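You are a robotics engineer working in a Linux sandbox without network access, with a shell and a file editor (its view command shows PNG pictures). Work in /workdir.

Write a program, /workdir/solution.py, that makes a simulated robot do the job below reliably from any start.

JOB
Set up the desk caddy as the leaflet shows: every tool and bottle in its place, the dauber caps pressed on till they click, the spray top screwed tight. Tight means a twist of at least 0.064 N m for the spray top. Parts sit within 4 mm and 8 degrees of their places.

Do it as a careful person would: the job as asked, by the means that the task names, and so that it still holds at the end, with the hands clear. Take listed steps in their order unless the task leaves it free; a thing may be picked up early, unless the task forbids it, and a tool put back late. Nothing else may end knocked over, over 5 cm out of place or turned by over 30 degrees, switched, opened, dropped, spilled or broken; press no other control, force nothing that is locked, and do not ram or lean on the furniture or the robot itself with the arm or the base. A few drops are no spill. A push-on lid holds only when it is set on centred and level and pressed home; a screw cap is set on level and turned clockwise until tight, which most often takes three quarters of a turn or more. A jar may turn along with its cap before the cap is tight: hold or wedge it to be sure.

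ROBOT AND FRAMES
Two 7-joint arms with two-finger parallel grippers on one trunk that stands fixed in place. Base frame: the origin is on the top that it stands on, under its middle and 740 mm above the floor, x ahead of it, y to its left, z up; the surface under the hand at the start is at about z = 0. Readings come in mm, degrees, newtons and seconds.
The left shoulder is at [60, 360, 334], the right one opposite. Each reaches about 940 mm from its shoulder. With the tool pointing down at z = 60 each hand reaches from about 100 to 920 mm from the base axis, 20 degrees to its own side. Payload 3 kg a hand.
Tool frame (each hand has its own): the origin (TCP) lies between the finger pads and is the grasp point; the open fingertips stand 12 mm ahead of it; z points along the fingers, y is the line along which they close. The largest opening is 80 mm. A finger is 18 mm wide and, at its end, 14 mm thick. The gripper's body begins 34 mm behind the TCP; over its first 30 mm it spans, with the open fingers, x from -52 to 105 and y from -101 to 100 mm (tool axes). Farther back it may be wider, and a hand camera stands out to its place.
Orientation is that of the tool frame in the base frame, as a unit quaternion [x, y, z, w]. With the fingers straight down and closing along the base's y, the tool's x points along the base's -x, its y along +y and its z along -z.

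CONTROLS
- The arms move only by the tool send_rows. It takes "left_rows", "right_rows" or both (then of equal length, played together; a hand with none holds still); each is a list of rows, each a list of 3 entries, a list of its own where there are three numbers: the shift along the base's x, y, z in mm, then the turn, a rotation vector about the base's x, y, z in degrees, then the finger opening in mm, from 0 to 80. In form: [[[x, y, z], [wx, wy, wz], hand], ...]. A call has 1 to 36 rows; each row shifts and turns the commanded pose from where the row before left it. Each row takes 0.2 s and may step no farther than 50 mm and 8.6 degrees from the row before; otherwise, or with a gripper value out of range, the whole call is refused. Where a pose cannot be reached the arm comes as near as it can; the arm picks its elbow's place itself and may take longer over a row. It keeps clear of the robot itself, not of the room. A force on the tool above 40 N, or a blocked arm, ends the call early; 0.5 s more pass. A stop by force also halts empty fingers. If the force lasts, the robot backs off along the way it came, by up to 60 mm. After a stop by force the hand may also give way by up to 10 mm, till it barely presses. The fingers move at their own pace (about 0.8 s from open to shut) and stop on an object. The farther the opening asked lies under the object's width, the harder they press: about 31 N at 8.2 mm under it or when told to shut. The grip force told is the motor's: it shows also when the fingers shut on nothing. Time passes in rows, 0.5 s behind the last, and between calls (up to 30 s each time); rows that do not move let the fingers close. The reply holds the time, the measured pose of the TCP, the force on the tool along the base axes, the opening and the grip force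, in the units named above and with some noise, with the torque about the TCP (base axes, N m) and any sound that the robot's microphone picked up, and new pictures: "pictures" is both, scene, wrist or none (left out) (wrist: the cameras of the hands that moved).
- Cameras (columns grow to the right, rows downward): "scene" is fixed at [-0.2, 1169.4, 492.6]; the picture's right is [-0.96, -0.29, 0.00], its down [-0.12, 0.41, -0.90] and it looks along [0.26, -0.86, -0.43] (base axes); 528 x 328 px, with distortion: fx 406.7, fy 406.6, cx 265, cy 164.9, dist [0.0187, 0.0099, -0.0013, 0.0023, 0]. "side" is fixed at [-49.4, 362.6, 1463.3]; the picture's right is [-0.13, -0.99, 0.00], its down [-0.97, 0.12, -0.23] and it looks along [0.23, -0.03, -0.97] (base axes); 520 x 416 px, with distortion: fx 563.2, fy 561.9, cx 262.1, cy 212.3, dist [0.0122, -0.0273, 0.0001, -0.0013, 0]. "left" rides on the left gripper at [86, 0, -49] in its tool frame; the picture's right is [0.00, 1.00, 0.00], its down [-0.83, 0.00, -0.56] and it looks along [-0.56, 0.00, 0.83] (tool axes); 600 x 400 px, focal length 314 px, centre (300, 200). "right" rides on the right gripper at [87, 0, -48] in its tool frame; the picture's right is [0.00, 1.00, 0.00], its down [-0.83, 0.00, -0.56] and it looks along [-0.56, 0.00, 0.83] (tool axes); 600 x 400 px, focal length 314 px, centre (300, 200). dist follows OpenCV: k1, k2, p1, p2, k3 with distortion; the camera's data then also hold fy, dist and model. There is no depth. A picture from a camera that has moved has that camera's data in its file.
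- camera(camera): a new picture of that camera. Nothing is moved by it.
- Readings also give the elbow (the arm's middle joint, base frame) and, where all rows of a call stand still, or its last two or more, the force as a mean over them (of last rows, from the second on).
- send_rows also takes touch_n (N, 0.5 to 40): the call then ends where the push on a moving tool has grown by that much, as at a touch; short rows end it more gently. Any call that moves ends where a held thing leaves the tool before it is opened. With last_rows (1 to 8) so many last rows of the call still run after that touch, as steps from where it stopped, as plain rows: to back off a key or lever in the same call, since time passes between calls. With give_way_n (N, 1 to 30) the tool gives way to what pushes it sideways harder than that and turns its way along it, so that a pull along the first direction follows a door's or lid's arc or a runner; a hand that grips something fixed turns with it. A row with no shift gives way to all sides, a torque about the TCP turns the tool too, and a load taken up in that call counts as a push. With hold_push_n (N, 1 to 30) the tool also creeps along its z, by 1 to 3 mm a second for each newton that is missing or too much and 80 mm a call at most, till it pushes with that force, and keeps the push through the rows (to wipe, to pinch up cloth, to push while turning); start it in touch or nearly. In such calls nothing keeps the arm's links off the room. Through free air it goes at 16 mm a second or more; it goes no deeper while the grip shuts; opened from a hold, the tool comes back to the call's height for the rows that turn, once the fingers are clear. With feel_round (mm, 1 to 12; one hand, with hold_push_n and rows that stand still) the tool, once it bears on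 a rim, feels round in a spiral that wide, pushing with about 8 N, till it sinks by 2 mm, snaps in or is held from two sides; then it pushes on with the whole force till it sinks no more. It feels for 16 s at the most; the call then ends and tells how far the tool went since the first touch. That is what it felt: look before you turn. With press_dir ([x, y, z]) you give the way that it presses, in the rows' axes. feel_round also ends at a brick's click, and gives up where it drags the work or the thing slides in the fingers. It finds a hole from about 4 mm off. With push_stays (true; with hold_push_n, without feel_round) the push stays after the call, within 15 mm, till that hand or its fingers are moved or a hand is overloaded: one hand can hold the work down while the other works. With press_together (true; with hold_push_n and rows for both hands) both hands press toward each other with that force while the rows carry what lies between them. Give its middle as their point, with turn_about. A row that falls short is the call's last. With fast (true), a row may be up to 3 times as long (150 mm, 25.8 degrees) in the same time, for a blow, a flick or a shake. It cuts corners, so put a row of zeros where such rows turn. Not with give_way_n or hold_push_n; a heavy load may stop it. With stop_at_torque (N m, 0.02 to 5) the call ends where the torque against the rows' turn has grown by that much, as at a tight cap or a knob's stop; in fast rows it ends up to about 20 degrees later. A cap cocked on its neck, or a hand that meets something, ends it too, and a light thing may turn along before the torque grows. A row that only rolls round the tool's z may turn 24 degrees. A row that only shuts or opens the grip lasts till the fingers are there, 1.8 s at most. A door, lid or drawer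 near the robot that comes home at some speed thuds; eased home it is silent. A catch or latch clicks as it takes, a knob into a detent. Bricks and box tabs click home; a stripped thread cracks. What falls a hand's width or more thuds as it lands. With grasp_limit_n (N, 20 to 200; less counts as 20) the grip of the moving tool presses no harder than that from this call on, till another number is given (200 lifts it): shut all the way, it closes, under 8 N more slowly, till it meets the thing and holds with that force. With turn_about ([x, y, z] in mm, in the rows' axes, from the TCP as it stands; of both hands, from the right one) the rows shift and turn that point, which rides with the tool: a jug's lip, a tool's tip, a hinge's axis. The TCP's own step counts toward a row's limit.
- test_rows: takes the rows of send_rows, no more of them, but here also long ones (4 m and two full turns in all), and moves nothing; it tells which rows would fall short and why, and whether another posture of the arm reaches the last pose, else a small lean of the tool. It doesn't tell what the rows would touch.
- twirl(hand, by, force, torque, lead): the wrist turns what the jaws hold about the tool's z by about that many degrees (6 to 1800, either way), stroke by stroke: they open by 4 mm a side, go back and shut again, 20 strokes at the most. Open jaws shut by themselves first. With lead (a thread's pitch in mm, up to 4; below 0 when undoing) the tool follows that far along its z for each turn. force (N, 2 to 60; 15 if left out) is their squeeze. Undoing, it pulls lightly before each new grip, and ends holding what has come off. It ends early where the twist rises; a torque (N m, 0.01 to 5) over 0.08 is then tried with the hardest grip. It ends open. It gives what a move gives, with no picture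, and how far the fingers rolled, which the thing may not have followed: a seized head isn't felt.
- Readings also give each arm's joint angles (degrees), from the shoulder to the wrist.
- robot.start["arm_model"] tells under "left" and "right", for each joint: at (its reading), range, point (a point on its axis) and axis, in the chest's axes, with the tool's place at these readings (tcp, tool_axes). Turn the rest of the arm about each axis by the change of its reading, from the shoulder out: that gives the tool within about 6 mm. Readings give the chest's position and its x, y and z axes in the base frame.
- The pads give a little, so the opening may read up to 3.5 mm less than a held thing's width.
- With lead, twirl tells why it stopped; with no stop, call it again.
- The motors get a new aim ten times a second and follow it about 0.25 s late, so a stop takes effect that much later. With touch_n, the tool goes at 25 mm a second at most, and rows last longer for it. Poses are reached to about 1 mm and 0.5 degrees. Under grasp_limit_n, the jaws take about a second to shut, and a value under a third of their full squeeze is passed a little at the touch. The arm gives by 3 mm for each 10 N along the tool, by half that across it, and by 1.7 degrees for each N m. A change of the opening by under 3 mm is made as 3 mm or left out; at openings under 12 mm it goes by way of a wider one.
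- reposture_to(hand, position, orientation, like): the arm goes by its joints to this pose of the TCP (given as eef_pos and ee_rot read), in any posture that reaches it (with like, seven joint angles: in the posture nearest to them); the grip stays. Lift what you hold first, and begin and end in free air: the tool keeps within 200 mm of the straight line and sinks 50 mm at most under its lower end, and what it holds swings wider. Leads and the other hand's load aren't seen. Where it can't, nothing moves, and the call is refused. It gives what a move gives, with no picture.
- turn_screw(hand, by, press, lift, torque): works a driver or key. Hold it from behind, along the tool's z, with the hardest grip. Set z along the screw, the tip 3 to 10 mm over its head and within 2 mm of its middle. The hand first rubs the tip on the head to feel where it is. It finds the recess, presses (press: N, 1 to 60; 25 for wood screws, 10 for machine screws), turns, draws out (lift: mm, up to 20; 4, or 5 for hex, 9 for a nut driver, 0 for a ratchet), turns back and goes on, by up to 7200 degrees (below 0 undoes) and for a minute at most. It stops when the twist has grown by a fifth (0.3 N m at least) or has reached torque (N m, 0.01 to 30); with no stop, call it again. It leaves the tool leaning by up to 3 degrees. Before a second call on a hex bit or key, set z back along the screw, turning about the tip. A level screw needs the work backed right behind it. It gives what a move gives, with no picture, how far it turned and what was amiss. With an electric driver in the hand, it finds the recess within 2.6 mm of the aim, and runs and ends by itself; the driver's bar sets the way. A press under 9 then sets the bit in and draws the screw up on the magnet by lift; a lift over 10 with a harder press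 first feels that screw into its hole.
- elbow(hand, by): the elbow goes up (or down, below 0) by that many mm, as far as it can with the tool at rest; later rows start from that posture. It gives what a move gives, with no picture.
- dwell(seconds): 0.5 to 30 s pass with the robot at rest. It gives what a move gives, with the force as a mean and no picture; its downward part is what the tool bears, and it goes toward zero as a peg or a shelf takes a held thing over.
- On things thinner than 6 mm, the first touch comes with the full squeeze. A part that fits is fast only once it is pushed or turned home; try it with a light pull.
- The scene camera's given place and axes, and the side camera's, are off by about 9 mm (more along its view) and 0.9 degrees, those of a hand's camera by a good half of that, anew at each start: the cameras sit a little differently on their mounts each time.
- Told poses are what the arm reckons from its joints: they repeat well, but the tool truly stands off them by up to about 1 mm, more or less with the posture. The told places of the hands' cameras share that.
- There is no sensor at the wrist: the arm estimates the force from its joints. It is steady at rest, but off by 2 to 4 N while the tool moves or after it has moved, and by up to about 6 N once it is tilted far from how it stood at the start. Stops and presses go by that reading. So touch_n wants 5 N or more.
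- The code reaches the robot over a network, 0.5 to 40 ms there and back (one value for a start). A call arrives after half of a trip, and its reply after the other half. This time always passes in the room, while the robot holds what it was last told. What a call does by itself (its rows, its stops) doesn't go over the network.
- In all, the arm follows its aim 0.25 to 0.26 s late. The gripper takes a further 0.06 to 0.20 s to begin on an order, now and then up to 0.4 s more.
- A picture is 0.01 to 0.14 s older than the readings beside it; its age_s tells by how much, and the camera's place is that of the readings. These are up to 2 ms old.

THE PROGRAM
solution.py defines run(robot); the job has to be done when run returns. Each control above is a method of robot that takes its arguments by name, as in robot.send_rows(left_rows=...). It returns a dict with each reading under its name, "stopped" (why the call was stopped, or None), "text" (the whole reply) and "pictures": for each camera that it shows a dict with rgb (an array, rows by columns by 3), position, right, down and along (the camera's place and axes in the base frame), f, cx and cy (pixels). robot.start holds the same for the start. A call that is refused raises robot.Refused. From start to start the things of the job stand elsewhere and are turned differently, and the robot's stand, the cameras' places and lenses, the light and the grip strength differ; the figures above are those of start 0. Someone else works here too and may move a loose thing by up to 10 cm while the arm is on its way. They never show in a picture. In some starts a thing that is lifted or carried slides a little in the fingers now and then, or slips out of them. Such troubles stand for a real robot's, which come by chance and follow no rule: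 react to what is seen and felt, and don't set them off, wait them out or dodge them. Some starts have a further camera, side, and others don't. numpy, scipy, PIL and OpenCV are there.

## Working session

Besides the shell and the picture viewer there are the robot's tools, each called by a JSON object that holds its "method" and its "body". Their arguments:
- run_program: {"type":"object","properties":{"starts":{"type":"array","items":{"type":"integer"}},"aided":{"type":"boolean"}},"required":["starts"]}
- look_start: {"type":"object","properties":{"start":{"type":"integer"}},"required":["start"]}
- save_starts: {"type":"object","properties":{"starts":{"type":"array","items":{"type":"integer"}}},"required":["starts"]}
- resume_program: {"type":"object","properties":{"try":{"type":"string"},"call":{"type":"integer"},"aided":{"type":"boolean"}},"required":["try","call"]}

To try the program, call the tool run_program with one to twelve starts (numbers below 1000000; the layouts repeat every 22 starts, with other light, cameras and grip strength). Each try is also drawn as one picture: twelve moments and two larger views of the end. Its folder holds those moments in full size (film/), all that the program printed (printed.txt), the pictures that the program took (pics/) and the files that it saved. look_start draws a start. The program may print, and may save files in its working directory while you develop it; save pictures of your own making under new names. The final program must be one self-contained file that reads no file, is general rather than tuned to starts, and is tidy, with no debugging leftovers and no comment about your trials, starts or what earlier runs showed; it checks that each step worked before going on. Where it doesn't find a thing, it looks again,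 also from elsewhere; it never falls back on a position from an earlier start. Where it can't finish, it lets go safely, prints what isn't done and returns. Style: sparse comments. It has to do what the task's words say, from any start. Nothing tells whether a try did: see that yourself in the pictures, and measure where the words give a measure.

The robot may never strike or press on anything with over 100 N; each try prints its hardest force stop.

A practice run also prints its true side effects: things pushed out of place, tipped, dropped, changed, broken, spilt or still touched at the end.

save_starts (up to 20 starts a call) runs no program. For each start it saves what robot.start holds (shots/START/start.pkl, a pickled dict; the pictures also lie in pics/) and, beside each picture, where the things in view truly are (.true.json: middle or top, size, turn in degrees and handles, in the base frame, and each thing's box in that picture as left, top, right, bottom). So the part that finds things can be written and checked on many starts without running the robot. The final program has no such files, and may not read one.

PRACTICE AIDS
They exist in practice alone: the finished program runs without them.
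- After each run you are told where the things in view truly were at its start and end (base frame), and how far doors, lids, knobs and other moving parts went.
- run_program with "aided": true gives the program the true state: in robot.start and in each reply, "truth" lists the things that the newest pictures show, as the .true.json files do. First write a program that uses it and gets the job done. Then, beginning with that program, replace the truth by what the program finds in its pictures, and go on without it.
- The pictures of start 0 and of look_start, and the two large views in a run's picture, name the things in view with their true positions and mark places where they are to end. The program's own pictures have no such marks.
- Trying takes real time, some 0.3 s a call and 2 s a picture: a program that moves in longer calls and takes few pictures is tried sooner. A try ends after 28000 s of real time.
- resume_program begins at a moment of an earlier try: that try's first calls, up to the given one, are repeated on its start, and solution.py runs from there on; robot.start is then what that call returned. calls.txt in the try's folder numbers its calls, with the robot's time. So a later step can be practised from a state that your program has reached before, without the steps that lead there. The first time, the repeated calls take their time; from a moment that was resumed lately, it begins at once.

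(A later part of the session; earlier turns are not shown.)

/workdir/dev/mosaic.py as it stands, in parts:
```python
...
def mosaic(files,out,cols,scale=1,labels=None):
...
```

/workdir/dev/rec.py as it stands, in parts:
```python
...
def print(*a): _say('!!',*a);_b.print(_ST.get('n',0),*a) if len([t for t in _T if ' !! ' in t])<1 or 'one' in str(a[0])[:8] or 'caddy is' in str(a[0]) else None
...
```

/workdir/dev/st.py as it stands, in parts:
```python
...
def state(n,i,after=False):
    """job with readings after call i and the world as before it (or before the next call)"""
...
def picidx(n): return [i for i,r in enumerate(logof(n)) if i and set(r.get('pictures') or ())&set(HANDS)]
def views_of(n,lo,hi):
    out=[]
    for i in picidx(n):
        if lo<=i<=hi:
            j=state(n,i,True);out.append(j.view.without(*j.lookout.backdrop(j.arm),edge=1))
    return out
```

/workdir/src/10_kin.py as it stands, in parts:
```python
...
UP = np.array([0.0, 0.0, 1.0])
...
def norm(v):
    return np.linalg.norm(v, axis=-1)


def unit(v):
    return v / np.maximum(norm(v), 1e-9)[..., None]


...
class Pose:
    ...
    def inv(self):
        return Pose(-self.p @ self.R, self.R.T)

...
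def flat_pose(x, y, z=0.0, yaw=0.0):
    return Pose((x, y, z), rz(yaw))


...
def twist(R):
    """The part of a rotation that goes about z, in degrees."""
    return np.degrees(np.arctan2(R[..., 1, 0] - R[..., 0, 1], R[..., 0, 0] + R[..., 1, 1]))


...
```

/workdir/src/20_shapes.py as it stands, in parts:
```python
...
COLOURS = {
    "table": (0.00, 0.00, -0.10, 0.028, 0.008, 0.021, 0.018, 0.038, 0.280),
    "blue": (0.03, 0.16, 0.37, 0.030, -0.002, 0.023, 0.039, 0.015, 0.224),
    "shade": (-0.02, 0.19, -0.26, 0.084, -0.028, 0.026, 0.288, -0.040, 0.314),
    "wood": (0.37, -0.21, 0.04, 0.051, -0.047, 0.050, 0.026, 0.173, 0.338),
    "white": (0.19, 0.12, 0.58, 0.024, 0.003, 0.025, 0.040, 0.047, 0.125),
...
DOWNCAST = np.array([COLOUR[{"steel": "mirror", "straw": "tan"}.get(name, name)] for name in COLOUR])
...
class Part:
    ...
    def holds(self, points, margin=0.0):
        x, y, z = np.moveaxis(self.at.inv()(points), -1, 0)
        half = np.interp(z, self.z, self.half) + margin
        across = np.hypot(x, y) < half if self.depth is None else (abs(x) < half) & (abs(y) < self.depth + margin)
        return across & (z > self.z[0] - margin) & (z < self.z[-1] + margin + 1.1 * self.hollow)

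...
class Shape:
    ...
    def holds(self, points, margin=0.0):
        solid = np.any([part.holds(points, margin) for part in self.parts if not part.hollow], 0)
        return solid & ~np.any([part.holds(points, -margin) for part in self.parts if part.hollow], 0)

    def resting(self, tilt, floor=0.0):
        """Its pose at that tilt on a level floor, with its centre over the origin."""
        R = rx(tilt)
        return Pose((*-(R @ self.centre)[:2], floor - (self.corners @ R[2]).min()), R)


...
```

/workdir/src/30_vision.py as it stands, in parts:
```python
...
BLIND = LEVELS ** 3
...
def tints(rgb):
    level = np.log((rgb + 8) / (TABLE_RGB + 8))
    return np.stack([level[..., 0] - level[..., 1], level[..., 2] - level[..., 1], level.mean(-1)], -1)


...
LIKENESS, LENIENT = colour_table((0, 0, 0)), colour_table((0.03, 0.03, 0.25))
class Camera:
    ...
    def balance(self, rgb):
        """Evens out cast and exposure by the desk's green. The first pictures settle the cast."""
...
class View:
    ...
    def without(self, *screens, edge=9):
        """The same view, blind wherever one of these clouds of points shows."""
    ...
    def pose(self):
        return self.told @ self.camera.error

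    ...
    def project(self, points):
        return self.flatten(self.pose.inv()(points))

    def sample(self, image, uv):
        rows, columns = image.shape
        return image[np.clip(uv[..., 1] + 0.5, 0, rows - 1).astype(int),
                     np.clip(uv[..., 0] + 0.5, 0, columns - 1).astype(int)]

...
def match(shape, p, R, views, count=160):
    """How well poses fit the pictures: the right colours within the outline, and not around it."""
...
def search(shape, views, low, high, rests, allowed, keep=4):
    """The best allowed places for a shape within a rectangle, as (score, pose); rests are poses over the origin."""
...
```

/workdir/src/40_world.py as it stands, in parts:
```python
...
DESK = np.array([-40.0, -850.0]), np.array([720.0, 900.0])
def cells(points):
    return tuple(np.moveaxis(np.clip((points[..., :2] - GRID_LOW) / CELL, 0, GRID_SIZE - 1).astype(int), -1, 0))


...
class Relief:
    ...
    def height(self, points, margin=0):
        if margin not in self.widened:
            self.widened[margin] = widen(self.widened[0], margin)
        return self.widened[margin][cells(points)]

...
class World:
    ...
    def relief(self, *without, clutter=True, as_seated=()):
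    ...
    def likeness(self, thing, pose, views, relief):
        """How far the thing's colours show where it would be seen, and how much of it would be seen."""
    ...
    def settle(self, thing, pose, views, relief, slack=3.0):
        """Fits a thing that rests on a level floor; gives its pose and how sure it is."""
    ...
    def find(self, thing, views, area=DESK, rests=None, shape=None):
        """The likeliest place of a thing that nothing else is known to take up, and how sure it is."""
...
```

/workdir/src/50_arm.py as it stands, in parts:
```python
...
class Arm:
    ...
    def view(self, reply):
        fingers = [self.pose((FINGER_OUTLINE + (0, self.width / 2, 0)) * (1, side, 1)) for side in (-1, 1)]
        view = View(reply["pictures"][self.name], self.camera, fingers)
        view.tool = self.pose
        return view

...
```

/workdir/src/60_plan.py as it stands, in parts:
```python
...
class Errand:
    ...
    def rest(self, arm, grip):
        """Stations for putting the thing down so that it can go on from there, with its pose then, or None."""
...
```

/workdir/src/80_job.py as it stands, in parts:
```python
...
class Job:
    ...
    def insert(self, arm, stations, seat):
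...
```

```bash
cd /workdir && cat src/40_world.py
```

```text
# ---------------------------------------------------------------- world

CELL, COARSE = 2.0, 5
GRID_LOW, GRID_SIZE = np.array([-400.0, -1100.0]), np.array([650, 1100])
DESK = np.array([-40.0, -850.0]), np.array([720.0, 900.0])


def cells(points):
    return tuple(np.moveaxis(np.clip((points[..., :2] - GRID_LOW) / CELL, 0, GRID_SIZE - 1).astype(int), -1, 0))


def widen(heights, mm):
    n = int(round(mm / CELL))
    square = int(round(0.41 * n))
    heights = cv2.dilate(heights, np.ones((2 * square + 1,) * 2, np.uint8))
    return cv2.dilate(heights, cv2.getStructuringElement(cv2.MORPH_CROSS, (3, 3)), iterations=n - square)


def stamp(heights, points):
    np.maximum.at(heights, cells(points), points[:, 2].astype(np.float32))


class Relief:
    """The height of whatever stands on the desk. What is clear of it stays clear when it is lifted."""

    def __init__(self, heights):
        self.widened = {0: heights}

    def height(self, points, margin=0):
        if margin not in self.widened:
            self.widened[margin] = widen(self.widened[0], margin)
        return self.widened[margin][cells(points)]

    def hides(self, points, eye):
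        path = points[:, None] + unit(eye - points)[:, None] * np.arange(3, 200, 2.5)[:, None]
        nearer = norm(path - points[:, None]) < norm(eye - points)[:, None]
        return (nearer & (path[..., 2] < self.height(path) - 1.5)).any(1)


def by_handle(pose, views, relief):
    """The cup's pose, turned to where its handle shows."""
    views = [view.without(pose(SHAPES["cup"].parts[0].corners.reshape(-1, 3)), edge=1) for view in views]
    yaws, points = np.arange(0, 360, 3.0), pose(HANDLE.skin[0])
    shown = max(np.mean((view.codes(view.project(points)[0]) != BLIND) & ~relief.hides(points, view.pose.p))
                for view in views)
    score = match(HANDLE, np.tile(pose.p, (len(yaws), 1)), pose.R @ rz(yaws), views)
    best = score.argmax() if score.max() > max(score[0] + 0.1, 0.2 if shown > 0.4 else 0.45) else 0
    return pose @ flat_pose(0, 0, 0, yaws[best])


def by_mouth(pose, view):
    """A standing cap's pose, turned over if need be: from near by, its hollow shows darker than its rim."""
    upright = pose if pose.tilt() < 90 else pose @ CAP_OVER
    eye, shades = upright.inv()(view.pose.p) - CAP_OVER.p, []
    for radii in ((2, 4, 6, 8, 10, 11, 12), (14.7,)):
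        rings = np.vstack([radius * rz(np.arange(0, 360, 10.0))[:, :, 0] for radius in radii])
        uv = view.project(upright(rings + CAP_OVER.p))[0]
        shades.append(view.sample(view.rgb.mean(2), uv)[view.codes(uv) != BLIND])
    if upright.tilt() > 20 or not 0.35 * norm(eye) < eye[2] or norm(eye) > 200 or min(map(len, shades)) < 24:
        return pose
    return upright @ CAP_OVER if np.percentile(shades[0], 12) < 0.84 * np.percentile(shades[1], 70) else upright


def by_ticks(pose, views, relief, in_hand=False):
    """The ruler's pose, turned over or round if need be: its front has ticks, 3 mm apart, along one edge."""
    middle, wave = Pose(SHAPES["ruler"].centre), np.hanning(72) * np.exp(2j * np.pi * np.arange(72) / 12) / 18
    signs = 1, 1
    for view in views:
        face = np.sign(pose.inv()(view.pose.p)[1])
        x, z = np.meshgrid((-9, -8, -7, 7, 8, 9), np.arange(3, 147, 0.25), indexing="ij")
        points = pose(np.dstack([x, np.full(x.shape, 1.5 * face), z]))
        uv = view.project(points)[0].astype(np.float32)
        blue = cv2.remap(view.rgb, uv[..., 0], uv[..., 1], cv2.INTER_LINEAR)[..., 2].reshape(2, 3, 8, 72).mean(1) + 1
        sharp = np.minimum(norm(uv[2, 12::72] - uv[2, ::72]) / 4, norm(uv[3, ::72] - uv[2, ::72]) / 22)
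        shown = (view.codes(uv) != BLIND).reshape(6, 8, 72).all((0, 2)) & ~relief.hides(points[2, 36::72], view.pose.p)
        if (shown & (sharp > 0.45)).sum() < 2:
            continue
        ripple = np.median(abs((blue / blue.mean(2, keepdims=True) - 1) @ wave)[:, shown & (sharp > 0.45)], 1)
        if ripple.max() > max(0.025, 3 * ripple.min()):
            signs = np.sign(ripple[1] - ripple[0]), -face
            break
        if not in_hand and ripple.max() < 0.012 and (shown & (sharp > 1) & (blue.max((0, 2)) < 240)).sum() > 2:
            signs = face, face
    return pose @ middle @ Pose(R=np.diag([*signs, np.prod(signs)]).astype(float)) @ middle.inv()


class Thing:
    def __init__(self, name):
        self.name, self.kind = name, "cap" if name in CAPS else name
        self.shape = SHAPES[self.kind]
        self.pose = self.host = self.last_place = None
        self.last_axis = UP
        self.fast = self.doubted = False
        self.twists = []

    @property
    def centre(self):
        return self.pose(self.shape.centre)

    @property
    def seated(self):
        return self.host is not None and self.name in SEATS and self.host.name == SEATS[self.name].host


class World:
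    def __init__(self, shoulders):
        self.things = {name: Thing(name) for name in ("caddy", "leaflet", *STANDS, *SEATS)}
        self.wall = 630.0
        self.robot, self.keep_out = np.zeros((2, *GRID_SIZE), np.float32)
        stamp(self.robot, SHAPES["mast"].points)
        for shoulder in shoulders:
            stamp(self.robot, SHAPES["pedestal"].points + shoulder * (1, 1, 0))
            stamp(self.keep_out, SHAPES["keep-out"].points + shoulder * (1, 1, 0))
        self.clutter = np.full(GRID_SIZE, 280, np.float32)
        self.bulk = np.zeros(GRID_SIZE, bool)

    def __getitem__(self, name):
        return self.things[name]

    def riders(self, host):
        direct = [thing for thing in self.things.values() if thing.host is host]
        return direct + [rider for thing in direct for rider in self.riders(thing)]

    def move(self, thing, pose):
        """Gives a thing a new pose; whatever stands in it goes along."""
        for rider in self.riders(thing):
            rider.pose = pose @ thing.pose.inv() @ rider.pose
        thing.pose = pose

    def place(self, thing, pose):
        """Notes a thing that has turned up somewhere new."""
        if thing.name in SEATS or thing.pose is None:
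            self.lose(thing, pose.p)
        else:
            self.move(thing, pose)
        if thing.kind == "cap" and pose.R[:, 2] @ thing.last_axis < -0.5:
            pose = pose @ CAP_OVER
        thing.pose, thing.doubted, thing.fast, thing.twists = pose, False, False, []
        self.explain_clutter(thing)

    def lose(self, thing, near):
        for lost in (*self.riders(thing), thing):
            lost.last_axis = lost.last_axis if lost.pose is None else lost.pose.R[:, 2]
            lost.pose, lost.host, lost.last_place, lost.doubted = None, None, near, False

    def seat(self, thing, seat=None):
        """Where a thing sits in its own or another seat, once the host is in place too."""
        seat = seat or SEATS[thing.name]
        host = self[seat.host]
        return (self.seat(host) if host.name in SEATS and not host.seated else host.pose) @ seat.place

    def relief(self, *without, clutter=True, as_seated=()):
        heights = self.robot.copy()
        if clutter:
            heights = np.max([heights, self.keep_out, self.clutter], 0)
            heights[int((self.wall - GRID_LOW[0]) / CELL):] = 2000
        for thing in self.things.values():
            if thing in as_seated:
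                stamp(heights, self.seat(thing)(thing.shape.points))
            elif thing.pose is not None and thing not in without:
                stamp(heights, thing.pose(thing.shape.points))
        return Relief(heights)

    def kit_relief(self, without):
        """The relief of just the things that go into the caddy."""
        heights = np.zeros(GRID_SIZE, np.float32)
        for name in SEATS:
            if self[name].pose is not None and self[name] is not without:
                stamp(heights, self[name].pose(self[name].shape.points))
        return Relief(heights)

    def map_clutter(self, views):
        """Outlines, from the bare desk that shows around it, all that is neither desk nor a known thing."""
        step, levels = CELL * COARSE, np.arange(0, 290, 20.0)
        size = GRID_SIZE // COARSE
        floor = np.dstack([*np.meshgrid(*(GRID_LOW[k] + step * (np.arange(size[k]) + 0.5) for k in (0, 1)), indexing="ij"),
                           np.zeros(size)])
        voxels = floor[:, :, None] + levels[:, None] * UP
        free = np.zeros(voxels.shape[:3], bool)
        for view in views:
            bare = cv2.erode((LIKENESS[view.code, 0] > 0.5).astype(np.uint8), np.ones((3, 3), np.uint8))
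            uv, depth = view.project(voxels)
            free |= (view.sample(bare, uv) > 0) & (depth > 0)
        known = self.relief(clutter=False).height(floor, 16) > 0
        strange = cv2.morphologyEx((~free[..., 0] & ~known).astype(np.uint8), cv2.MORPH_OPEN, np.ones((2, 2), np.uint8),
                                   anchor=(0, 0))
        strange[floor[..., 0] < DESK[0][0]] = 0
        heights = strange * np.minimum(np.cumprod(~free, 2).sum(2) * 20 + 10, 280)
        bulk = cv2.morphologyEx(strange, cv2.MORPH_OPEN, np.ones((9, 9), np.uint8))
        self.clutter, bulk = (np.kron(v, np.ones((COARSE, COARSE))).astype(np.float32) for v in (heights, bulk))
        self.clutter, self.bulk = widen(self.clutter, 6), widen(bulk, 8) > 0

    def explain_clutter(self, thing):
        """Takes a thing that has been found out of the clutter."""
        footprint = np.zeros(GRID_SIZE, np.float32)
        footprint[cells(thing.pose(thing.shape.points))] = 1
        self.clutter[(widen(footprint, 60) > 0) & ~self.bulk] = 0

    def likeness(self, thing, pose, views, relief):
        """How far the thing's colours show where it would be seen, and how much of it would be seen."""
        P, N, C = thing.shape.skin
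        total = weight = 0.0
        for view in views:
            eye = view.pose.p
            ray = unit(pose.inv()(eye) - P)
            uv, depth = view.project(pose(P))
            code, facing = view.codes(uv), (ray * N).sum(1)
            colours = as_seen(C, facing, N @ pose.R[2], ray @ pose.R[2])
            k = np.flatnonzero((facing > 0.2) & (code != BLIND) & (depth > 10))
            path = P[k, None] + ray[k, None] * np.geomspace(2, 2 * thing.shape.reach, 10)[:, None]
            k = k[~thing.shape.holds(path).any(1) & ~relief.hides(pose(P[k]), eye)]
            total, weight = total + LENIENT[code[k], colours[k]].sum(), weight + len(k)
        return total / max(weight, 1), weight / len(P)

    def settle(self, thing, pose, views, relief, slack=3.0):
        """Fits a thing that rests on a level floor; gives its pose and how sure it is."""
        turning = thing.shape.order > 0 or 20 < pose.tilt() < 160
        if thing.kind == "cup" and pose.tilt() < 20:
            pose = by_handle(fit(thing.shape, pose, views, (slack, slack, 0, 0, 0, 0), slack=slack)[0], views, relief)
        sigma = (slack, slack, 0.3, 0.1, 0.1, 60 * slack / thing.shape.reach * turning)
        fitted, support = fit(thing.shape, pose, views, sigma, hidden=relief.hides, slack=slack)
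        R = rz(twist(fitted.R @ pose.R.T)) @ pose.R
        level = Pose(fitted(thing.shape.centre) - R @ thing.shape.centre, R).at_height(pose.p[2])
        if thing.kind == "ruler" and thing.last_place is not None:
            level = by_ticks(level, views, relief)
        return level, support * self.likeness(thing, fitted, views, relief)[0]

    def find(self, thing, views, area=DESK, rests=None, shape=None):
        """The likeliest place of a thing that nothing else is known to take up, and how sure it is."""
        shape, leaflet = shape or thing.shape, self["leaflet"]
        if area is DESK and leaflet.pose is not None:
            views = [view.without(leaflet.pose(leaflet.shape.corners), edge=1) for view in views]
        relief = self.relief(thing, *self.riders(thing), clutter=False)
        rests = rests or [shape.resting(shape.rests[0])]
        floor = max(rest(shape.corners)[:, 2].min() for rest in rests)

        def allowed(points):
            borne = (relief.height(points) < floor + 4) & (relief.height(points, 20) > floor - 4)
            return borne & ~(self.bulk[cells(points)] & (shape.reach < 150))

        best = None, 0.0
        for score, pose in search(shape, views, *area, rests, allowed):
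            skin = pose(shape.skin[0])
            if np.mean(skin[:, 2] < relief.height(skin) - 3) < 0.3 and score > 0.15:
                model = copy.copy(thing)
                model.shape = shape
                pose, sure = self.settle(model, pose, views, relief, max(4.0, shape.reach / 12))
                if np.sqrt(sure * score) > best[1]:
                    best = pose, np.sqrt(sure * score)
        return best
```

```bash
cd /workdir && cat > dev/t_cup.py <<'E'
import sys; sys.path.insert(0,'/workdir/dev')
from st import *
n='044_start406'
idx=[i for i in picidx(n) if i<=69]
ims=[];lab=[]
for i in idx:
    j=state(n,i,True);v=j.view
    uv,d=v.project(np.array([399.,347,40]))
    if d>0 and 0<uv[0]<600 and 0<uv[1]<400:
        im=cv2.resize(v.rgb[...,::-1],None,fx=2,fy=2,interpolation=cv2.INTER_CUBIC)
        ims.append(np.ascontiguousarray(cv2.getRectSubPix(im,(260,260),(float(uv[0]*2),float(uv[1]*2)))[::-1,::-1]));lab.append(str(i))
mosaic(ims,'/workdir/view/a.png',5,1,lab)
E
python dev/t_cup.py; sed -n 1,40p runs/044_start406*/trace.txt | cut -c1-130
```

```text
38 t60   find caddy [256.7 287.2   0. ] y-90.4 t0 0.63
38 t60   calibrate [[-4.8, -1.9, 4.3, 0.3, -0.4, 0.1], [-3.3, -0.1, -2.7, 0.1, -0.0, 0.2]][252.6 280.3   0. ] y-90.4 t0
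38 t60   calibrate [[-4.8, -1.9, 4.3, 0.3, -0.4, 0.1], [-3.4, -0.1, -2.7, 0.1, 0.0, 0.2]][252.7 280.3   0. ] y-90.4 t0
38 t60   find leaflet [470.7 258.1   0.5] y-88.5 t30 0.77
41 t84   travel right [279. 228. 185.] c0.5 q[-52, -48, 107, 120, 100, 68, 68]
50 t94   travel right [288. 181. 150.] c3.0 q[46, 19, 21, 130, 39, 17, -80]
51 t94   calibrate [[-4.7, -1.9, 4.3, 0.3, -0.4, 0.1], [-3.2, 0.1, -2.8, 0.2, 0.0, 0.3]][252.7 280.1   0. ] y-90.4 t0
57 t103   travel right [ 204. -755.  380.] c0.0 q[-68, -24, -1, 136, -1, 68, 0]
62 t109   travel left [275. 241. 169.] c1.2 q[32, 1, 4, 148, -9, 85, -5]
68 t116   travel left [324. 411. 154.] c3.4 q[-30, 18, -4, 140, 30, 97, 10]
69 t117   calibrate [[-4.7, -1.9, 4.3, 0.3, -0.4, 0.1], [-3.2, 0.1, -2.8, 0.2, -0.0, 0.3]][252.7 280.1   0. ] y-90.4 t0
69 t117   find rack [250.5 587.8   0. ] y-154.0 t0 0.51
69 t117   find holder [370.1 221.1   0. ] y-87.5 t0 0.58
69 t117   find cup None 0.00
69 t117   find black dauber [233.3 -86.1   0. ] y0.0 t0 0.59
69 t117   find teal dauber [374.1 -43.9   0. ] y-0.0 t0 0.48
69 t117   find pink dauber [121.7 228.4   0. ] y-0.0 t0 0.72
69 t117   find spritz bottle [194.9 -22.5   0. ] y0.0 t0 0.59
69 t117   find mister [375.6  11.    0. ] y0.0 t0 0.75
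69 t117   find scrubber [133.4 153.    0. ] y-0.0 t0 0.71
69 t117   find dome brush [19.9 97.2  0. ] y0.0 t0 0.69
69 t117   find cup None 0.00
69 t117   find first cap [ -16.2 -104.     0. ] y0.0 t0 0.83
69 t117   find second cap [277.2  94.6   0. ] y0.0 t0 0.75
69 t117   find third cap [375.2  68.    0. ] y-0.0 t0 0.72
69 t117   find spray top [505.7 -51.4  15. ] y1.8 t105 0.54
69 t117 take divider right s68 b0 y0 c3.1 at [370.3 220.8   4. ] y-87.5 t0
74 t151   travel left [204. 754. 380.] c0.0 q[-68, -24, -2, 137, -1, 68, 1]
77 t162   travel right [370. 222. 104.] c0.0 q[23, 48, 45, 99, -42, 51, -6]
78 t162   sight divider [-0.  -1.8  0. ] 0.0 0.78
80 t165   feel False left [ 0.1 -0.4 -0.3] F[-1.  0.  0.]
82 t168   hold [-0.   0.5  0. ] [-0.4  0.  -0. ] like 0.78 own w 3.0  
82 t168 insert divider right s68 b-0 y-180 c2.4
87 t172   travel left [-303.  570.  380.] c0.0 q[-142, -25, -7, 137, -3, 68, 3]
89 t176   travel right [253. 300. 122.] c2.4 q[30, 57, 56, 91, -53, 61, -78]
91 t189   travel left [  6. 450. 241.] c7.4 q[-135, -9, -4, 161, 8, 109, 4]
94 t196   travel left [166. 516. 150.] c6.9 q[-116, 10, 30, 155, 23, 87, 12]
97 t207   hold [ 1.8 -0.5  0.3] [0.3 0.1 0.2] like 0.89 wit2 w 3.0  
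97 t207   sight caddy [-0.2 -0.3  0. ] 0.1 0.58
97 t207   aim [  2.4  -0.4 -48.3] [-0.8  0.3  0.7] False
```

View /workdir/view/a.png

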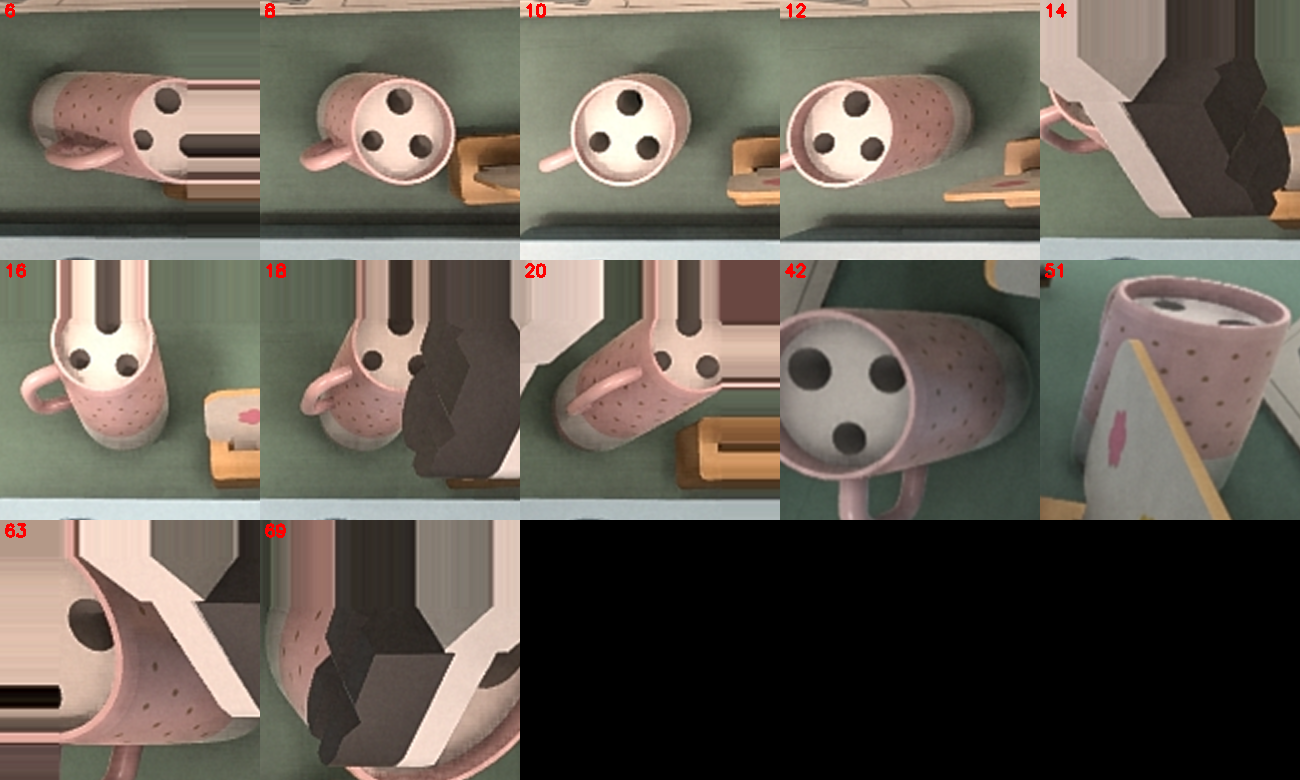

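```bash
cd /workdir && sed -n '/^def search/,/^def [a-z_]*(/p' src/30_vision.py | head -60; cat > dev/t_cup2.py <<'E'
import sys; sys.path.insert(0,'/workdir/dev')
from st import *
n='044_start406'
j=state(n,69,True);W=j.world
print('bulk at cup',W.bulk[cells(np.array([[399.,347,0]]))],W.clutter[cells(np.array([[399.,347,0]]))])
V=views_of(n,0,69)
print(W.find(W['cup'],V))
im=np.dstack([W.clutter.clip(0,255),W.bulk*255,W.relief(clutter=False).widened[0].clip(0,255)*2]).astype(np.uint8)[::-1,::-1]
cv2.imwrite('/workdir/view/a.png',im)
W.bulk[:]=False
p,s=W.find(W['cup'],V);print(p and p.p,s)
E
python dev/t_cup2.py
```

```text
def search(shape, views, low, high, rests, allowed, keep=4):
    """The best allowed places for a shape within a rectangle, as (score, pose); rests are poses over the origin."""
    step = shape.grain
    grid = np.mgrid[low[0]:high[0]:step, low[1]:high[1]:step, 0:1].reshape(3, -1).T
    grid = grid[allowed(grid)]
    P, _, C = shape.skin
    found = []
    for rest in rests:
        anchor = P[norm(P - shape.centre).argmin()] if not shape.holds(shape.centre) else shape.centre
        alike = LIKENESS[:, np.flatnonzero(np.bincount(np.r_[C, DOWNCAST[C]]) > 40)].max(1)
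        codes = np.array([view.codes(view.project(grid + rest(anchor) * UP)[0]) for view in views])
        evidence = alike[codes].sum(0) / ((codes != BLIND).sum(0) + 0.3)
        cells = np.argsort(-evidence)[:2500]
        cells = grid[cells[evidence[cells] > 0.3]]
        span = norm((rest(shape.corners) - rest(anchor))[:, :2]).max()
        turning = shape.order > 0 or 1 < rest.tilt() < 179
        yaws = np.arange(*shape.yaws, np.clip(np.degrees(2 * step / span), 5, 30)) if turning else np.zeros(1)
        R = np.tile(rz(yaws), (len(cells), 1, 1))
        p = np.repeat(cells, len(yaws), 0) + R @ (rest.p - rest(anchor) * (1, 1, 0))
        R = R @ rest.R
        for count, left in ((30, 4000), (80, 400), (160, 300)):
            if len(p) > left or count == 160:
                score = np.concatenate([match(shape, p[i:i + 8000], R[i:i + 8000], views, count)
                                        for i in range(0, max(len(p), 1), 8000)])
                k = np.argsort(-score)[:left]
                p, R = p[k], R[k]
        sigma = (step, step, 0, 0, 0, np.degrees(1.5 * step / span) * turning)
        for _ in range(keep):
            if len(p):
                pose, score = polish(shape, Pose(p[0], R[0]), views, sigma, rounds=4, count=60)
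                if shape.reach > 100 and score > 0.1:
                    pose, score = polish(shape, pose, views, (10, 10, 0, 0, 0, 1.5), rounds=7, count=250)
                found.append((score, pose))
                other = norm(p + R @ shape.centre - pose(shape.centre)) > 0.6 * np.sort(shape.size)[1] + 5
                other |= turning & ((R * pose.R).sum((1, 2)) < 1.5)
                other[0] = False
                p, R = p[other], R[other]
    return sorted(found, key=lambda f: -f[0])


def outline(shape, pose, view, hidden=None):
bulk at cup [False] [0.]
(<v.Pose object at 0x7fab162d17f0>, np.float64(0.13244910588339662))
[ 645.1 -723.8    0. ] 0.2362818866593192
```

View /workdir/view/a.png

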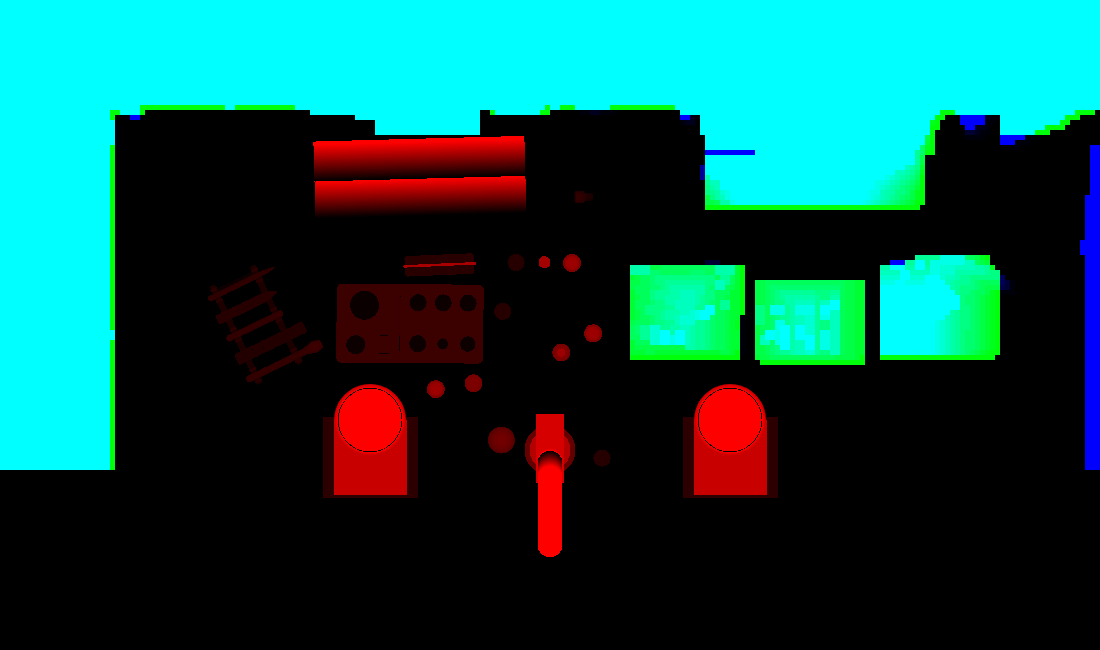

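```bash
cd /workdir && sed -n '1,/^def search/p' src/30_vision.py | cut -c1-220
```

```text
# ---------------------------------------------------------------- vision

TABLE_RGB = np.array([111.0, 136.0, 120.0])
LEVELS = 40
BLIND = LEVELS ** 3
DICE = np.random.default_rng(1)
# the ends of edges of an open finger's dark pad, and the way to their lighter side
PAD_EDGES = np.array([[(9, 49.3, -3), (9, 49.3, 7), (0, 1, 0)], [(7, 48.6, -5), (-6, 48.6, -5), (0, 1, 0)],
                      [(9, 42.5, 10), (9, 47.5, 10), (0, 0, 1)]])


def tints(rgb):
    level = np.log((rgb + 8) / (TABLE_RGB + 8))
    return np.stack([level[..., 0] - level[..., 1], level[..., 2] - level[..., 1], level.mean(-1)], -1)


def colour_table(leeway):
    """For each quantised colour, how much more it looks like each of COLOURS than like the table or anything."""
    steps = 400 * ((np.arange(LEVELS) + 0.5) / LEVELS) ** 2
    seen = tints(np.stack(np.meshgrid(steps, steps, steps, indexing="ij"), -1).reshape(-1, 3))
    like = []
    for model in COLOURS.values():
        spread = np.zeros((3, 3))
        spread[np.tril_indices(3)] = model[3:]
        spread = np.linalg.cholesky(spread @ spread.T + np.diag(leeway) ** 2 * bool(like))
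        off = np.linalg.solve(spread, (seen - model[:3]).T)
        like.append((1 + (off ** 2).sum(0) / 8) ** -5.5 / np.linalg.det(spread))
    like = np.array(like).T
    odds = like / (like + like[:, :1] * (np.arange(len(COLOURS)) > 0) + 12)
    odds[:, 0] = like[:, 0] / (like[:, 0] + 12)
    odds = np.c_[odds, 1 - odds[:, 0]]
    return np.vstack([odds, 0 * odds[:1]]).astype(np.float32)


LIKENESS, LENIENT = colour_table((0, 0, 0)), colour_table((0.03, 0.03, 0.25))


class Camera:
    def __init__(self):
        self.error, self.doubt, self.tables = Pose(), (4, 4, 10, 0.5, 0.5, 0.5), []

    def balance(self, rgb):
        """Evens out cast and exposure by the desk's green. The first pictures settle the cast."""
        pixels = cv2.resize(rgb, None, fx=0.2, fy=0.2, interpolation=cv2.INTER_AREA).reshape(-1, 3).astype(float)
        settled = len(self.tables) >= 6
        tint, table = tints(pixels), np.median(self.tables, 0) if settled else TABLE_RGB
        for within in (0.045,) if settled else (0.14, 0.07, 0.05):
            green = (norm(tint[:, :2] - tints(table)[:2]) < within) & (abs(tint[:, 2]) < 0.9)
            if green.mean() > 0.04:
                seen = np.percentile(pixels[green], 60, axis=0)
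                table = table * seen.sum() / table.sum() if settled else seen
        if not settled:
            self.tables.append(table)
        return rgb * (TABLE_RGB / table).astype(np.float32)


class View:
    def __init__(self, picture, camera, screens=()):
        rgb, self.camera = np.ascontiguousarray(picture["rgb"]), camera
        self.f, self.middle = picture["f"], np.array([picture["cx"], picture["cy"]]) - 0.5
        if "dist" in picture:
            K = np.array([[self.f, 0, self.middle[0]], [0, picture["fy"], self.middle[1]], [0, 0, 1]])
            rgb = cv2.undistort(rgb, K, np.asarray(picture["dist"], float))
        axes = np.array([picture["right"], picture["down"], picture["along"]], float).T
        self.told = Pose(picture["position"], Rotation.from_matrix(axes).as_matrix())
        self.rgb = rgb
        level = np.sqrt(cv2.GaussianBlur(camera.balance(rgb), (0, 0), 0.7) / 400)
        self.code = (np.minimum(level * LEVELS, LEVELS - 1).astype(int) @ [LEVELS ** 2, LEVELS, 1]).astype(np.uint16)
        self.code[[0, -1]] = self.code[:, [0, -1]] = BLIND
        self.code = self.without(*screens).code

    def without(self, *screens, edge=9):
        """The same view, blind wherever one of these clouds of points shows."""
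        view = copy.copy(self)
        view.code = self.code.copy()
        for points in screens:
            uv, depth = self.project(points)
            if (depth > 5).any():
                hull = cv2.convexHull(uv[depth > 5].astype(np.int32))
                cv2.fillConvexPoly(view.code, hull, BLIND)
                cv2.polylines(view.code, [hull], True, BLIND, edge)
        return view

    @property
    def pose(self):
        return self.told @ self.camera.error

    def flatten(self, local):
        depth = local[..., 2]
        return local[..., :2] * (self.f / np.maximum(depth, 1e-3))[..., None] + self.middle, depth

    def project(self, points):
        return self.flatten(self.pose.inv()(points))

    def sample(self, image, uv):
        rows, columns = image.shape
        return image[np.clip(uv[..., 1] + 0.5, 0, rows - 1).astype(int),
                     np.clip(uv[..., 0] + 0.5, 0, columns - 1).astype(int)]

    def codes(self, uv):
        return self.sample(self.code, uv)


def match(shape, p, R, views, count=160):
    """How well poses fit the pictures: the right colours within the outline, and not around it."""
    P, N, C = (v[:count] for v in shape.skin)
    H, n1, n2, tint = (v[:count] for v in shape.halo)
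    total, weight = np.zeros(len(p)), np.zeros(len(p))
    for view in views:
        camera = view.pose
        uv, depth = view.project(p + R @ shape.centre)
        slack = shape.reach * view.f / np.maximum(depth, 1)
        k = np.flatnonzero((depth > 10) & (abs(uv - view.middle) < view.middle + slack[:, None]).all(1))
        axes = (R[k].transpose(0, 2, 1) @ camera.R).astype(np.float32)
        origin = ((p[k] - camera.p) @ camera.R).astype(np.float32)[:, None]
        eye = np.einsum("nji,nj->ni", R[k], camera.p - p[k])
        far = norm(eye - shape.centre)[:, None]

        def share(points, heed, *colours):
            code = view.codes(view.flatten(points.astype(np.float32) @ axes + origin)[0])
            shown, like = heed * (code != BLIND), np.max([LIKENESS[code, c] for c in colours], 0)
            return (like * shown).sum(1) / (shown.sum(1) + 1e-6), shown.sum(1) / (heed.sum(1) + 1e-6)

        facing = np.maximum(eye @ N.T - (N * P).sum(1), 0) / far
        glossy = DOWNCAST[shape.colour] != shape.colour
        inside, shown = share(P, facing, as_seen(C, facing, R[k, 2] @ N.T, (camera.p - p[k])[:, 2:] / far) if glossy else C)
        limb = (eye @ n1.T - (n1 * H).sum(1) + 3) * (eye @ n2.T - (n2 * H).sum(1) + 3) < 0.06 * far ** 2
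        around, _ = share(H, limb, tint, shape.colour)
        heed = shown ** 2 * (300 / np.maximum(far[:, 0], 150))
        total[k] += heed * (inside - 0.7 * around)
        weight[k] += heed
    return total / (weight + 0.1)


def shake(pose, frame, x):
    """Copies of a pose, each shifted and turned by a row of x in the axes of frame."""
    turns = frame.R @ rotmat(x[:, 3:]) @ frame.R.T
    return frame.p + x[:, :3] @ frame.R.T + turns @ (pose.p - frame.p), turns @ pose.R


def polish(shape, pose, views, sigma, frame=None, rounds=5, count=120):
    frame = frame or Pose(pose(shape.centre))
    best, sigma = np.zeros(6), np.asarray(sigma, float)
    for level in 0.62 ** np.arange(rounds):
        x = best + level * sigma * DICE.normal(size=(count, 6)) * (np.arange(count) > 0)[:, None]
        score = match(shape, *shake(pose, frame, x), views)
        score -= 0.004 * ((x / np.maximum(sigma, 1e-6)) ** 2).sum(1)
        best = x[np.argsort(-score)[:3 if level > 0.3 else 8]].mean(0)
    p, R = shake(pose, frame, best[None])
    return Pose(p[0], R[0]), match(shape, p, R, views, 400)[0]


def search(shape, views, low, high, rests, allowed, keep=4):
```

```bash
cd /workdir && cat > dev/t_cup2.py <<'E'
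import sys; sys.path.insert(0,'/workdir/dev')
from st import *
n='044_start406'
j=state(n,69,True);W=j.world
V=views_of(n,0,69)
cup=W['cup'];shape=cup.shape
lf=W['leaflet'];V2=[v.without(lf.pose(lf.shape.corners),edge=1) for v in V]
T=flat_pose(399.2,346.9,0,-67)
print('match true',match(shape,T.p[None],T.R[None],V2),W.settle(cup,T,V2,W.relief(clutter=False))[1],W.likeness(cup,T,V2,W.relief(clutter=False)))
P,_,C=shape.skin;rest=shape.resting(0)
anchor = P[norm(P - shape.centre).argmin()] if not shape.holds(shape.centre) else shape.centre
print(anchor,shape.grain,np.bincount(np.r_[C, DOWNCAST[C]]))
alike = LIKENESS[:, np.flatnonzero(np.bincount(np.r_[C, DOWNCAST[C]]) > 40)].max(1)
step=shape.grain;low,high=DESK
grid = np.mgrid[low[0]:high[0]:step, low[1]:high[1]:step, 0:1].reshape(3, -1).T
relief=W.relief(clutter=False)
grid=grid[(relief.height(grid)<4)&~W.bulk[cells(grid)]]
codes = np.array([view.codes(view.project(grid + rest(anchor) * UP)[0]) for view in V2])
ev = alike[codes].sum(0) / ((codes != BLIND).sum(0) + 0.3)
k=norm(grid-T(anchor)*(1,1,0)).argsort()[:6];print(ev[k].round(2),np.sort(-ev)[[0,100,500,2499]].round(2),(ev>0.3).sum())
for s,p in search(shape,V2,*DESK,[rest],lambda g:(relief.height(g)<4)&~W.bulk[cells(g)],keep=8): print(round(s,2),p.p.round(),round(twist(p.R)))
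for v in V2:
    print(np.round(match(shape,T.p[None],T.R[None],[v]),2),end=' ')
E
python dev/t_cup2.py
```

```text
match true [0.3] 0.34642638496446015 (np.float32(0.7391074), 1.975)
[ 0.   0.  39.1] 14.0 [  0   0   0   0  58   0   0   0   0   0   0   0   0 402   0   0   0   0   0   0   0   0   0   0   0   0   0  88 252]
[0.8 0.7 0.9 0.9 0.9 0.8] [-0.9 -0.7 -0.4 -0.1] 904
0.46 [ 56. 299.   0.] -119
0.45 [  62. -287.    0.] -82
0.45 [  61. -290.    0.] 58
0.38 [ 64. 292.   0.] 144
0.38 [  61. -277.    0.] -164
0.37 [626.  65.   0.] 125
0.35 [ 64. 286.   0.] 77
0.23 [639.  70.   0.] -172
[0.2] [0.3] [0.2] [0.2] [0.] [0.1] [0.2] [0.] [0.] [0.] [0.] [0.] [0.] [0.] [0.] [0.] [0.4] [0.4] [0.2] [0.1] 
```

```bash
cd /workdir && python - <<'E'
import glob,re,collections
S=collections.defaultdict(list)
for d in sorted(glob.glob('runs/04[034]_start*')):
    seen=set()
    for l in open(d+'/trace.txt'):
        m=re.match(r'(\d+) t\d+\s+find (.*?) (\[.*\]|None).* ([\d.]+)$',l)
        if m and m[2] not in seen: seen.add(m[2]);S[m[2]].append((float(m[4]),d[-3:]))
        if re.match(r'\d+ t\d+ (take|set_aside)',l): break
for k,v in S.items(): v.sort();print(k,len(v),[f'{a:.2f}@{b}' for a,b in v[:5]],'med',v[len(v)//2][0])
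E
sed -n '/^COLOURS/,/^}/p' src/20_shapes.py | cut -c1-150; grep -n '"cup"' -A4 src/20_shapes.py | cut -c1-200; grep -n 'pedestal\|keep-out\|"mast"' -A2 src/20_shapes.py | cut -c1-200
```

```text
caddy 35 ['0.36@382', '0.36@389', '0.40@376', '0.40@399', '0.41@396'] med 0.55
leaflet 35 ['0.59@373', '0.59@417', '0.60@397', '0.61@382', '0.61@410'] med 0.73
rack 35 ['0.51@406', '0.55@358', '0.56@402', '0.57@382', '0.57@391'] med 0.6
holder 35 ['0.52@403', '0.55@373', '0.55@396', '0.57@384', '0.57@402'] med 0.62
cup 35 ['0.00@406', '0.51@384', '0.55@382', '0.56@375', '0.56@396'] med 0.61
black dauber 35 ['0.47@402', '0.48@358', '0.48@417', '0.51@373', '0.53@372'] med 0.57
teal dauber 35 ['0.48@406', '0.52@375', '0.53@376', '0.53@384', '0.54@403'] med 0.59
pink dauber 35 ['0.52@403', '0.56@376', '0.58@412', '0.59@396', '0.59@400'] med 0.64
spritz bottle 35 ['0.52@375', '0.52@387', '0.52@410', '0.53@366', '0.53@372'] med 0.57
mister 35 ['0.67@382', '0.69@386', '0.69@403', '0.70@372', '0.71@384'] med 0.75
scrubber 35 ['0.63@382', '0.66@396', '0.66@403', '0.67@355', '0.67@373'] med 0.71
dome brush 35 ['0.47@389', '0.48@373', '0.48@387', '0.49@368', '0.50@382'] med 0.55
first cap 35 ['0.75@382', '0.76@401', '0.78@393', '0.78@410', '0.79@355'] med 0.83
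second cap 35 ['0.72@382', '0.72@384', '0.73@393', '0.75@355', '0.75@357'] med 0.79
third cap 35 ['0.53@417', '0.62@384', '0.67@373', '0.69@382', '0.72@406'] med 0.77
spray top 35 ['0.48@372', '0.51@402', '0.52@358', '0.54@382', '0.54@406'] med 0.6
COLOURS = {
    "table": (0.00, 0.00, -0.10, 0.028, 0.008, 0.021, 0.018, 0.038, 0.280),
    "blue": (0.03, 0.16, 0.37, 0.030, -0.002, 0.023, 0.039, 0.015, 0.224),
    "shade": (-0.02, 0.19, -0.26, 0.084, -0.028, 0.026, 0.288, -0.040, 0.314),
    "wood": (0.37, -0.21, 0.04, 0.051, -0.047, 0.050, 0.026, 0.173, 0.338),
    "white": (0.19, 0.12, 0.58, 0.024, 0.003, 0.025, 0.040, 0.047, 0.125),
    "black": (0.16, 0.07, -1.11, 0.076, 0.015, 0.052, -0.012, 0.041, 0.462),
    "teal": (-0.48, 0.08, -0.50, 0.262, 0.008, 0.044, 0.157, 0.045, 0.221),
    "pink": (0.64, 0.22, -0.18, 0.102, 0.023, 0.038, -0.012, 0.037, 0.228),
    "navy": (0.07, 0.69, -1.03, 0.126, 0.043, 0.211, 0.194, -0.102, 0.257),
    "lilac": (0.31, 0.35, -0.01, 0.051, 0.049, 0.070, -0.008, -0.240, 0.316),
    "slate": (0.16, 0.30, -0.35, 0.057, 0.011, 0.026, 0.008, 0.056, 0.163),
    "red": (0.55, 0.09, 0.03, 0.266, 0.023, 0.028, -0.206, 0.075, 0.245),
    "pale": (0.26, 0.05, -0.03, 0.042, -0.004, 0.036, 0.017, -0.010, 0.231),
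    "rose": (0.34, 0.08, 0.16, 0.042, 0.004, 0.027, -0.024, 0.096, 0.209),
    "steel": (0.21, 0.02, 0.25, 0.038, -0.009, 0.036, 0.000, 0.116, 0.260),
    "cream": (0.25, -0.16, 0.48, 0.055, -0.040, 0.039, -0.040, 0.011, 0.157),
    "mint": (-0.22, -0.05, 0.12, 0.064, 0.014, 0.025, 0.036, 0.116, 0.166),
    "denim": (0.07, 0.28, -0.17, 0.042, -0.029, 0.046, -0.006, 0.073, 0.219),
    "card": (0.21, 0.05, 0.23, 0.035, -0.003, 0.033, 0.022, -0.003, 0.249),
    "ply": (0.32, -0.14, 0.35, 0.040, -0.036, 0.039, -0.021, 0.060, 0.185),
    "frost": (0.15, 0.10, 0.14, 0.039, 0.019, 0.028, 0.093, 0.073, 0.140),
    "straw": (0.24, -0.06, 0.21, 0.036, -0.009, 0.025, 0.038, 0.102, 0.206),
    "tan": (0.18, -0.07, -0.50, 0.075, -0.012, 0.045, 0.000, 0.150, 0.340),
    "mirror": (0.05, -0.03, -0.23, 0.075, 0.014, 0.041, 0.120, 0.059, 0.150),
    "hair": (0.16, 0.06, -0.97, 0.105, 0.036, 0.033, -0.322, 0.076, 0.531),
    "chrome": (0.20, 0.01, -0.00, 0.056, -0.036, 0.062, 0.027, 0.102, 0.255),
    "ivory": (0.21, -0.01, 0.49, 0.042, -0.038, 0.047, -0.035, 0.102, 0.213),
    "glaze": (0.17, 0.07, -0.12, 0.098, 0.019, 0.049, 0.063, 0.020, 0.280),
    "bore": (0.23, 0.05, -0.25, 0.026, -0.001, 0.024, -0.049, 0.210, 0.322),
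}
191:         "dome brush": (-108, -43, 20), "cup": (-91, 36, 30)}
192-SLOTS = {"divider": (-20, 0, 1.7, 55.4), "ruler": (-52, -60, 11.4, 1.8), "creaser": (-52, -24, 9.3, 2.8)}
193-CUP_HOLES = {"glue pen": (7.55, -13.05, 6.4), "detail brush": (-15.05, 0, 5.6), "mop brush": (7.55, 13.05, 7.1)}
194-HANDLE = Shape(*(rod(a, b, 3.6, "rose") for a, b in pairwise(
195-    [(-28, 0, 67), (-43, 0, 67), (-49, 0, 61), (-49, 0, 44), (-43, 0, 38), (-28, 0, 37)])))
--
228:    "cup": Shape(Part([(26, 0, "rose"), (28.5, 3, "rose"), (29.3, 7.5, "glaze"), (29.4, 26.7, "rose"),
229-                       (28.7, 70, "rose"), (27.5, 78.3, "rose")]),
230-                 hole(0, 0, [(25.7, 70, "white"), (25.8, 70, "rose"), (25.8, 78.2, "rose")]),
231-                 *(hole(x, y, [(r, 6, "bore"), (r, 70, "white")]) for x, y, r in CUP_HOLES.values()),
232-                 *HANDLE.parts, rests=(0, 90, -90), order=1),
--
273:    **in_caddy("dome brush", "cup"),
274:    **{name: Seat("cup", Pose((x, y, 6)), 72) for name, (x, y, _) in CUP_HOLES.items()},
275-    **in_caddy("creaser", "ruler"),
276-}
277-HOLDER_SEAT = Seat("holder", STANDS["holder"]["divider"], 16)
201:    "pedestal": Shape(Part([(72, 0, "white"), (70, 100, "white"), (60, 145, "white"), (62, 400, "white")]),
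202-                      block(80, 94, 0, 22, "white", -75), block(75, 72, 0, 100, "white", -75)),
203:    "keep-out": Shape(Part([(95, 0, "any"), (95, 135, "any"), (78, 165, "any")])),
204:    "mast": Shape(Part([(50, 0, "black"), (50, 50, "black"), (40, 50, "black"), (40, 90, "black")]),
205-                  block(68, 27, 88, 107, "black", 3), rod((-20, 0, 100), (-190, 0, 800), 24, "black")),
206-    "holder": Shape(block(68.5, 19.5, 0, 20, "wood", corner=4), order=2),
```

```bash
cd /workdir && cat > dev/t_cup3.py <<'E'
import sys; sys.path.insert(0,'/workdir/dev')
from st import *
n='044_start406'
j=state(n,69,True);W=j.world
V=views_of(n,0,69)
cup=W['cup'];shape=cup.shape;names=list(COLOURS)
T=flat_pose(399.2,346.9,0,-67)
P,N,C=shape.skin
print([np.round(a.camera.tables[0]) for a in j.arms])
for v in V[:4]+V[16:19]:
    ray=unit(T.inv()(v.pose.p)-P);f=(ray*N).sum(1);uv=v.project(T(P))[0];code=v.codes(uv)
    bal=v.camera.balance(v.rgb)
    for c in np.unique(C):
        k=(C==c)&(f>.3)&(code!=BLIND)
        if k.sum()>3:
            t=tints(np.stack([v.sample(bal[...,i],uv[k]) for i in range(3)],-1))
            print(names[c],k.sum(),np.median(t,0).round(2).tolist(),round(float(LIKENESS[code[k],c].mean()),2),end=' | ')
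    print()
E
python dev/t_cup3.py
```

```text
[array([117., 126., 106.]), array([ 90., 113., 101.])]
white 20 [0.21, 0.08, 0.53] 0.69 | rose 56 [0.35, 0.08, 0.13] 0.89 | glaze 14 [0.35, 0.06, -0.01] 0.8 | bore 42 [0.31, 0.08, 0.27] 0.48 | 
white 29 [0.18, 0.08, 0.57] 0.7 | rose 17 [0.24, 0.08, 0.4] 0.64 | bore 23 [0.25, 0.06, -0.24] 0.77 | 
white 29 [0.08, 0.08, 0.63] 0.19 | rose 10 [0.26, 0.06, 0.09] 0.68 | bore 5 [0.2, 0.08, 0.56] 0.4 | 
white 29 [0.14, 0.08, 0.66] 0.25 | rose 54 [0.3, 0.06, 0.17] 0.65 | glaze 15 [0.07, 0.01, -0.38] 0.71 | bore 44 [0.35, 0.07, 0.19] 0.29 | 
white 29 [0.25, 0.06, 0.61] 0.54 | rose 54 [0.36, 0.09, 0.05] 0.92 | glaze 5 [0.17, -0.01, -0.42] 0.82 | bore 47 [0.33, 0.07, 0.06] 0.46 | 
white 22 [0.32, 0.07, 0.5] 0.29 | rose 57 [0.38, 0.08, 0.28] 0.88 | glaze 15 [0.21, 0.05, 0.35] 0.77 | bore 56 [0.38, 0.07, 0.3] 0.3 | 
rose 20 [0.34, 0.1, 0.09] 0.91 | bore 9 [0.22, 0.07, 0.5] 0.57 | 
```

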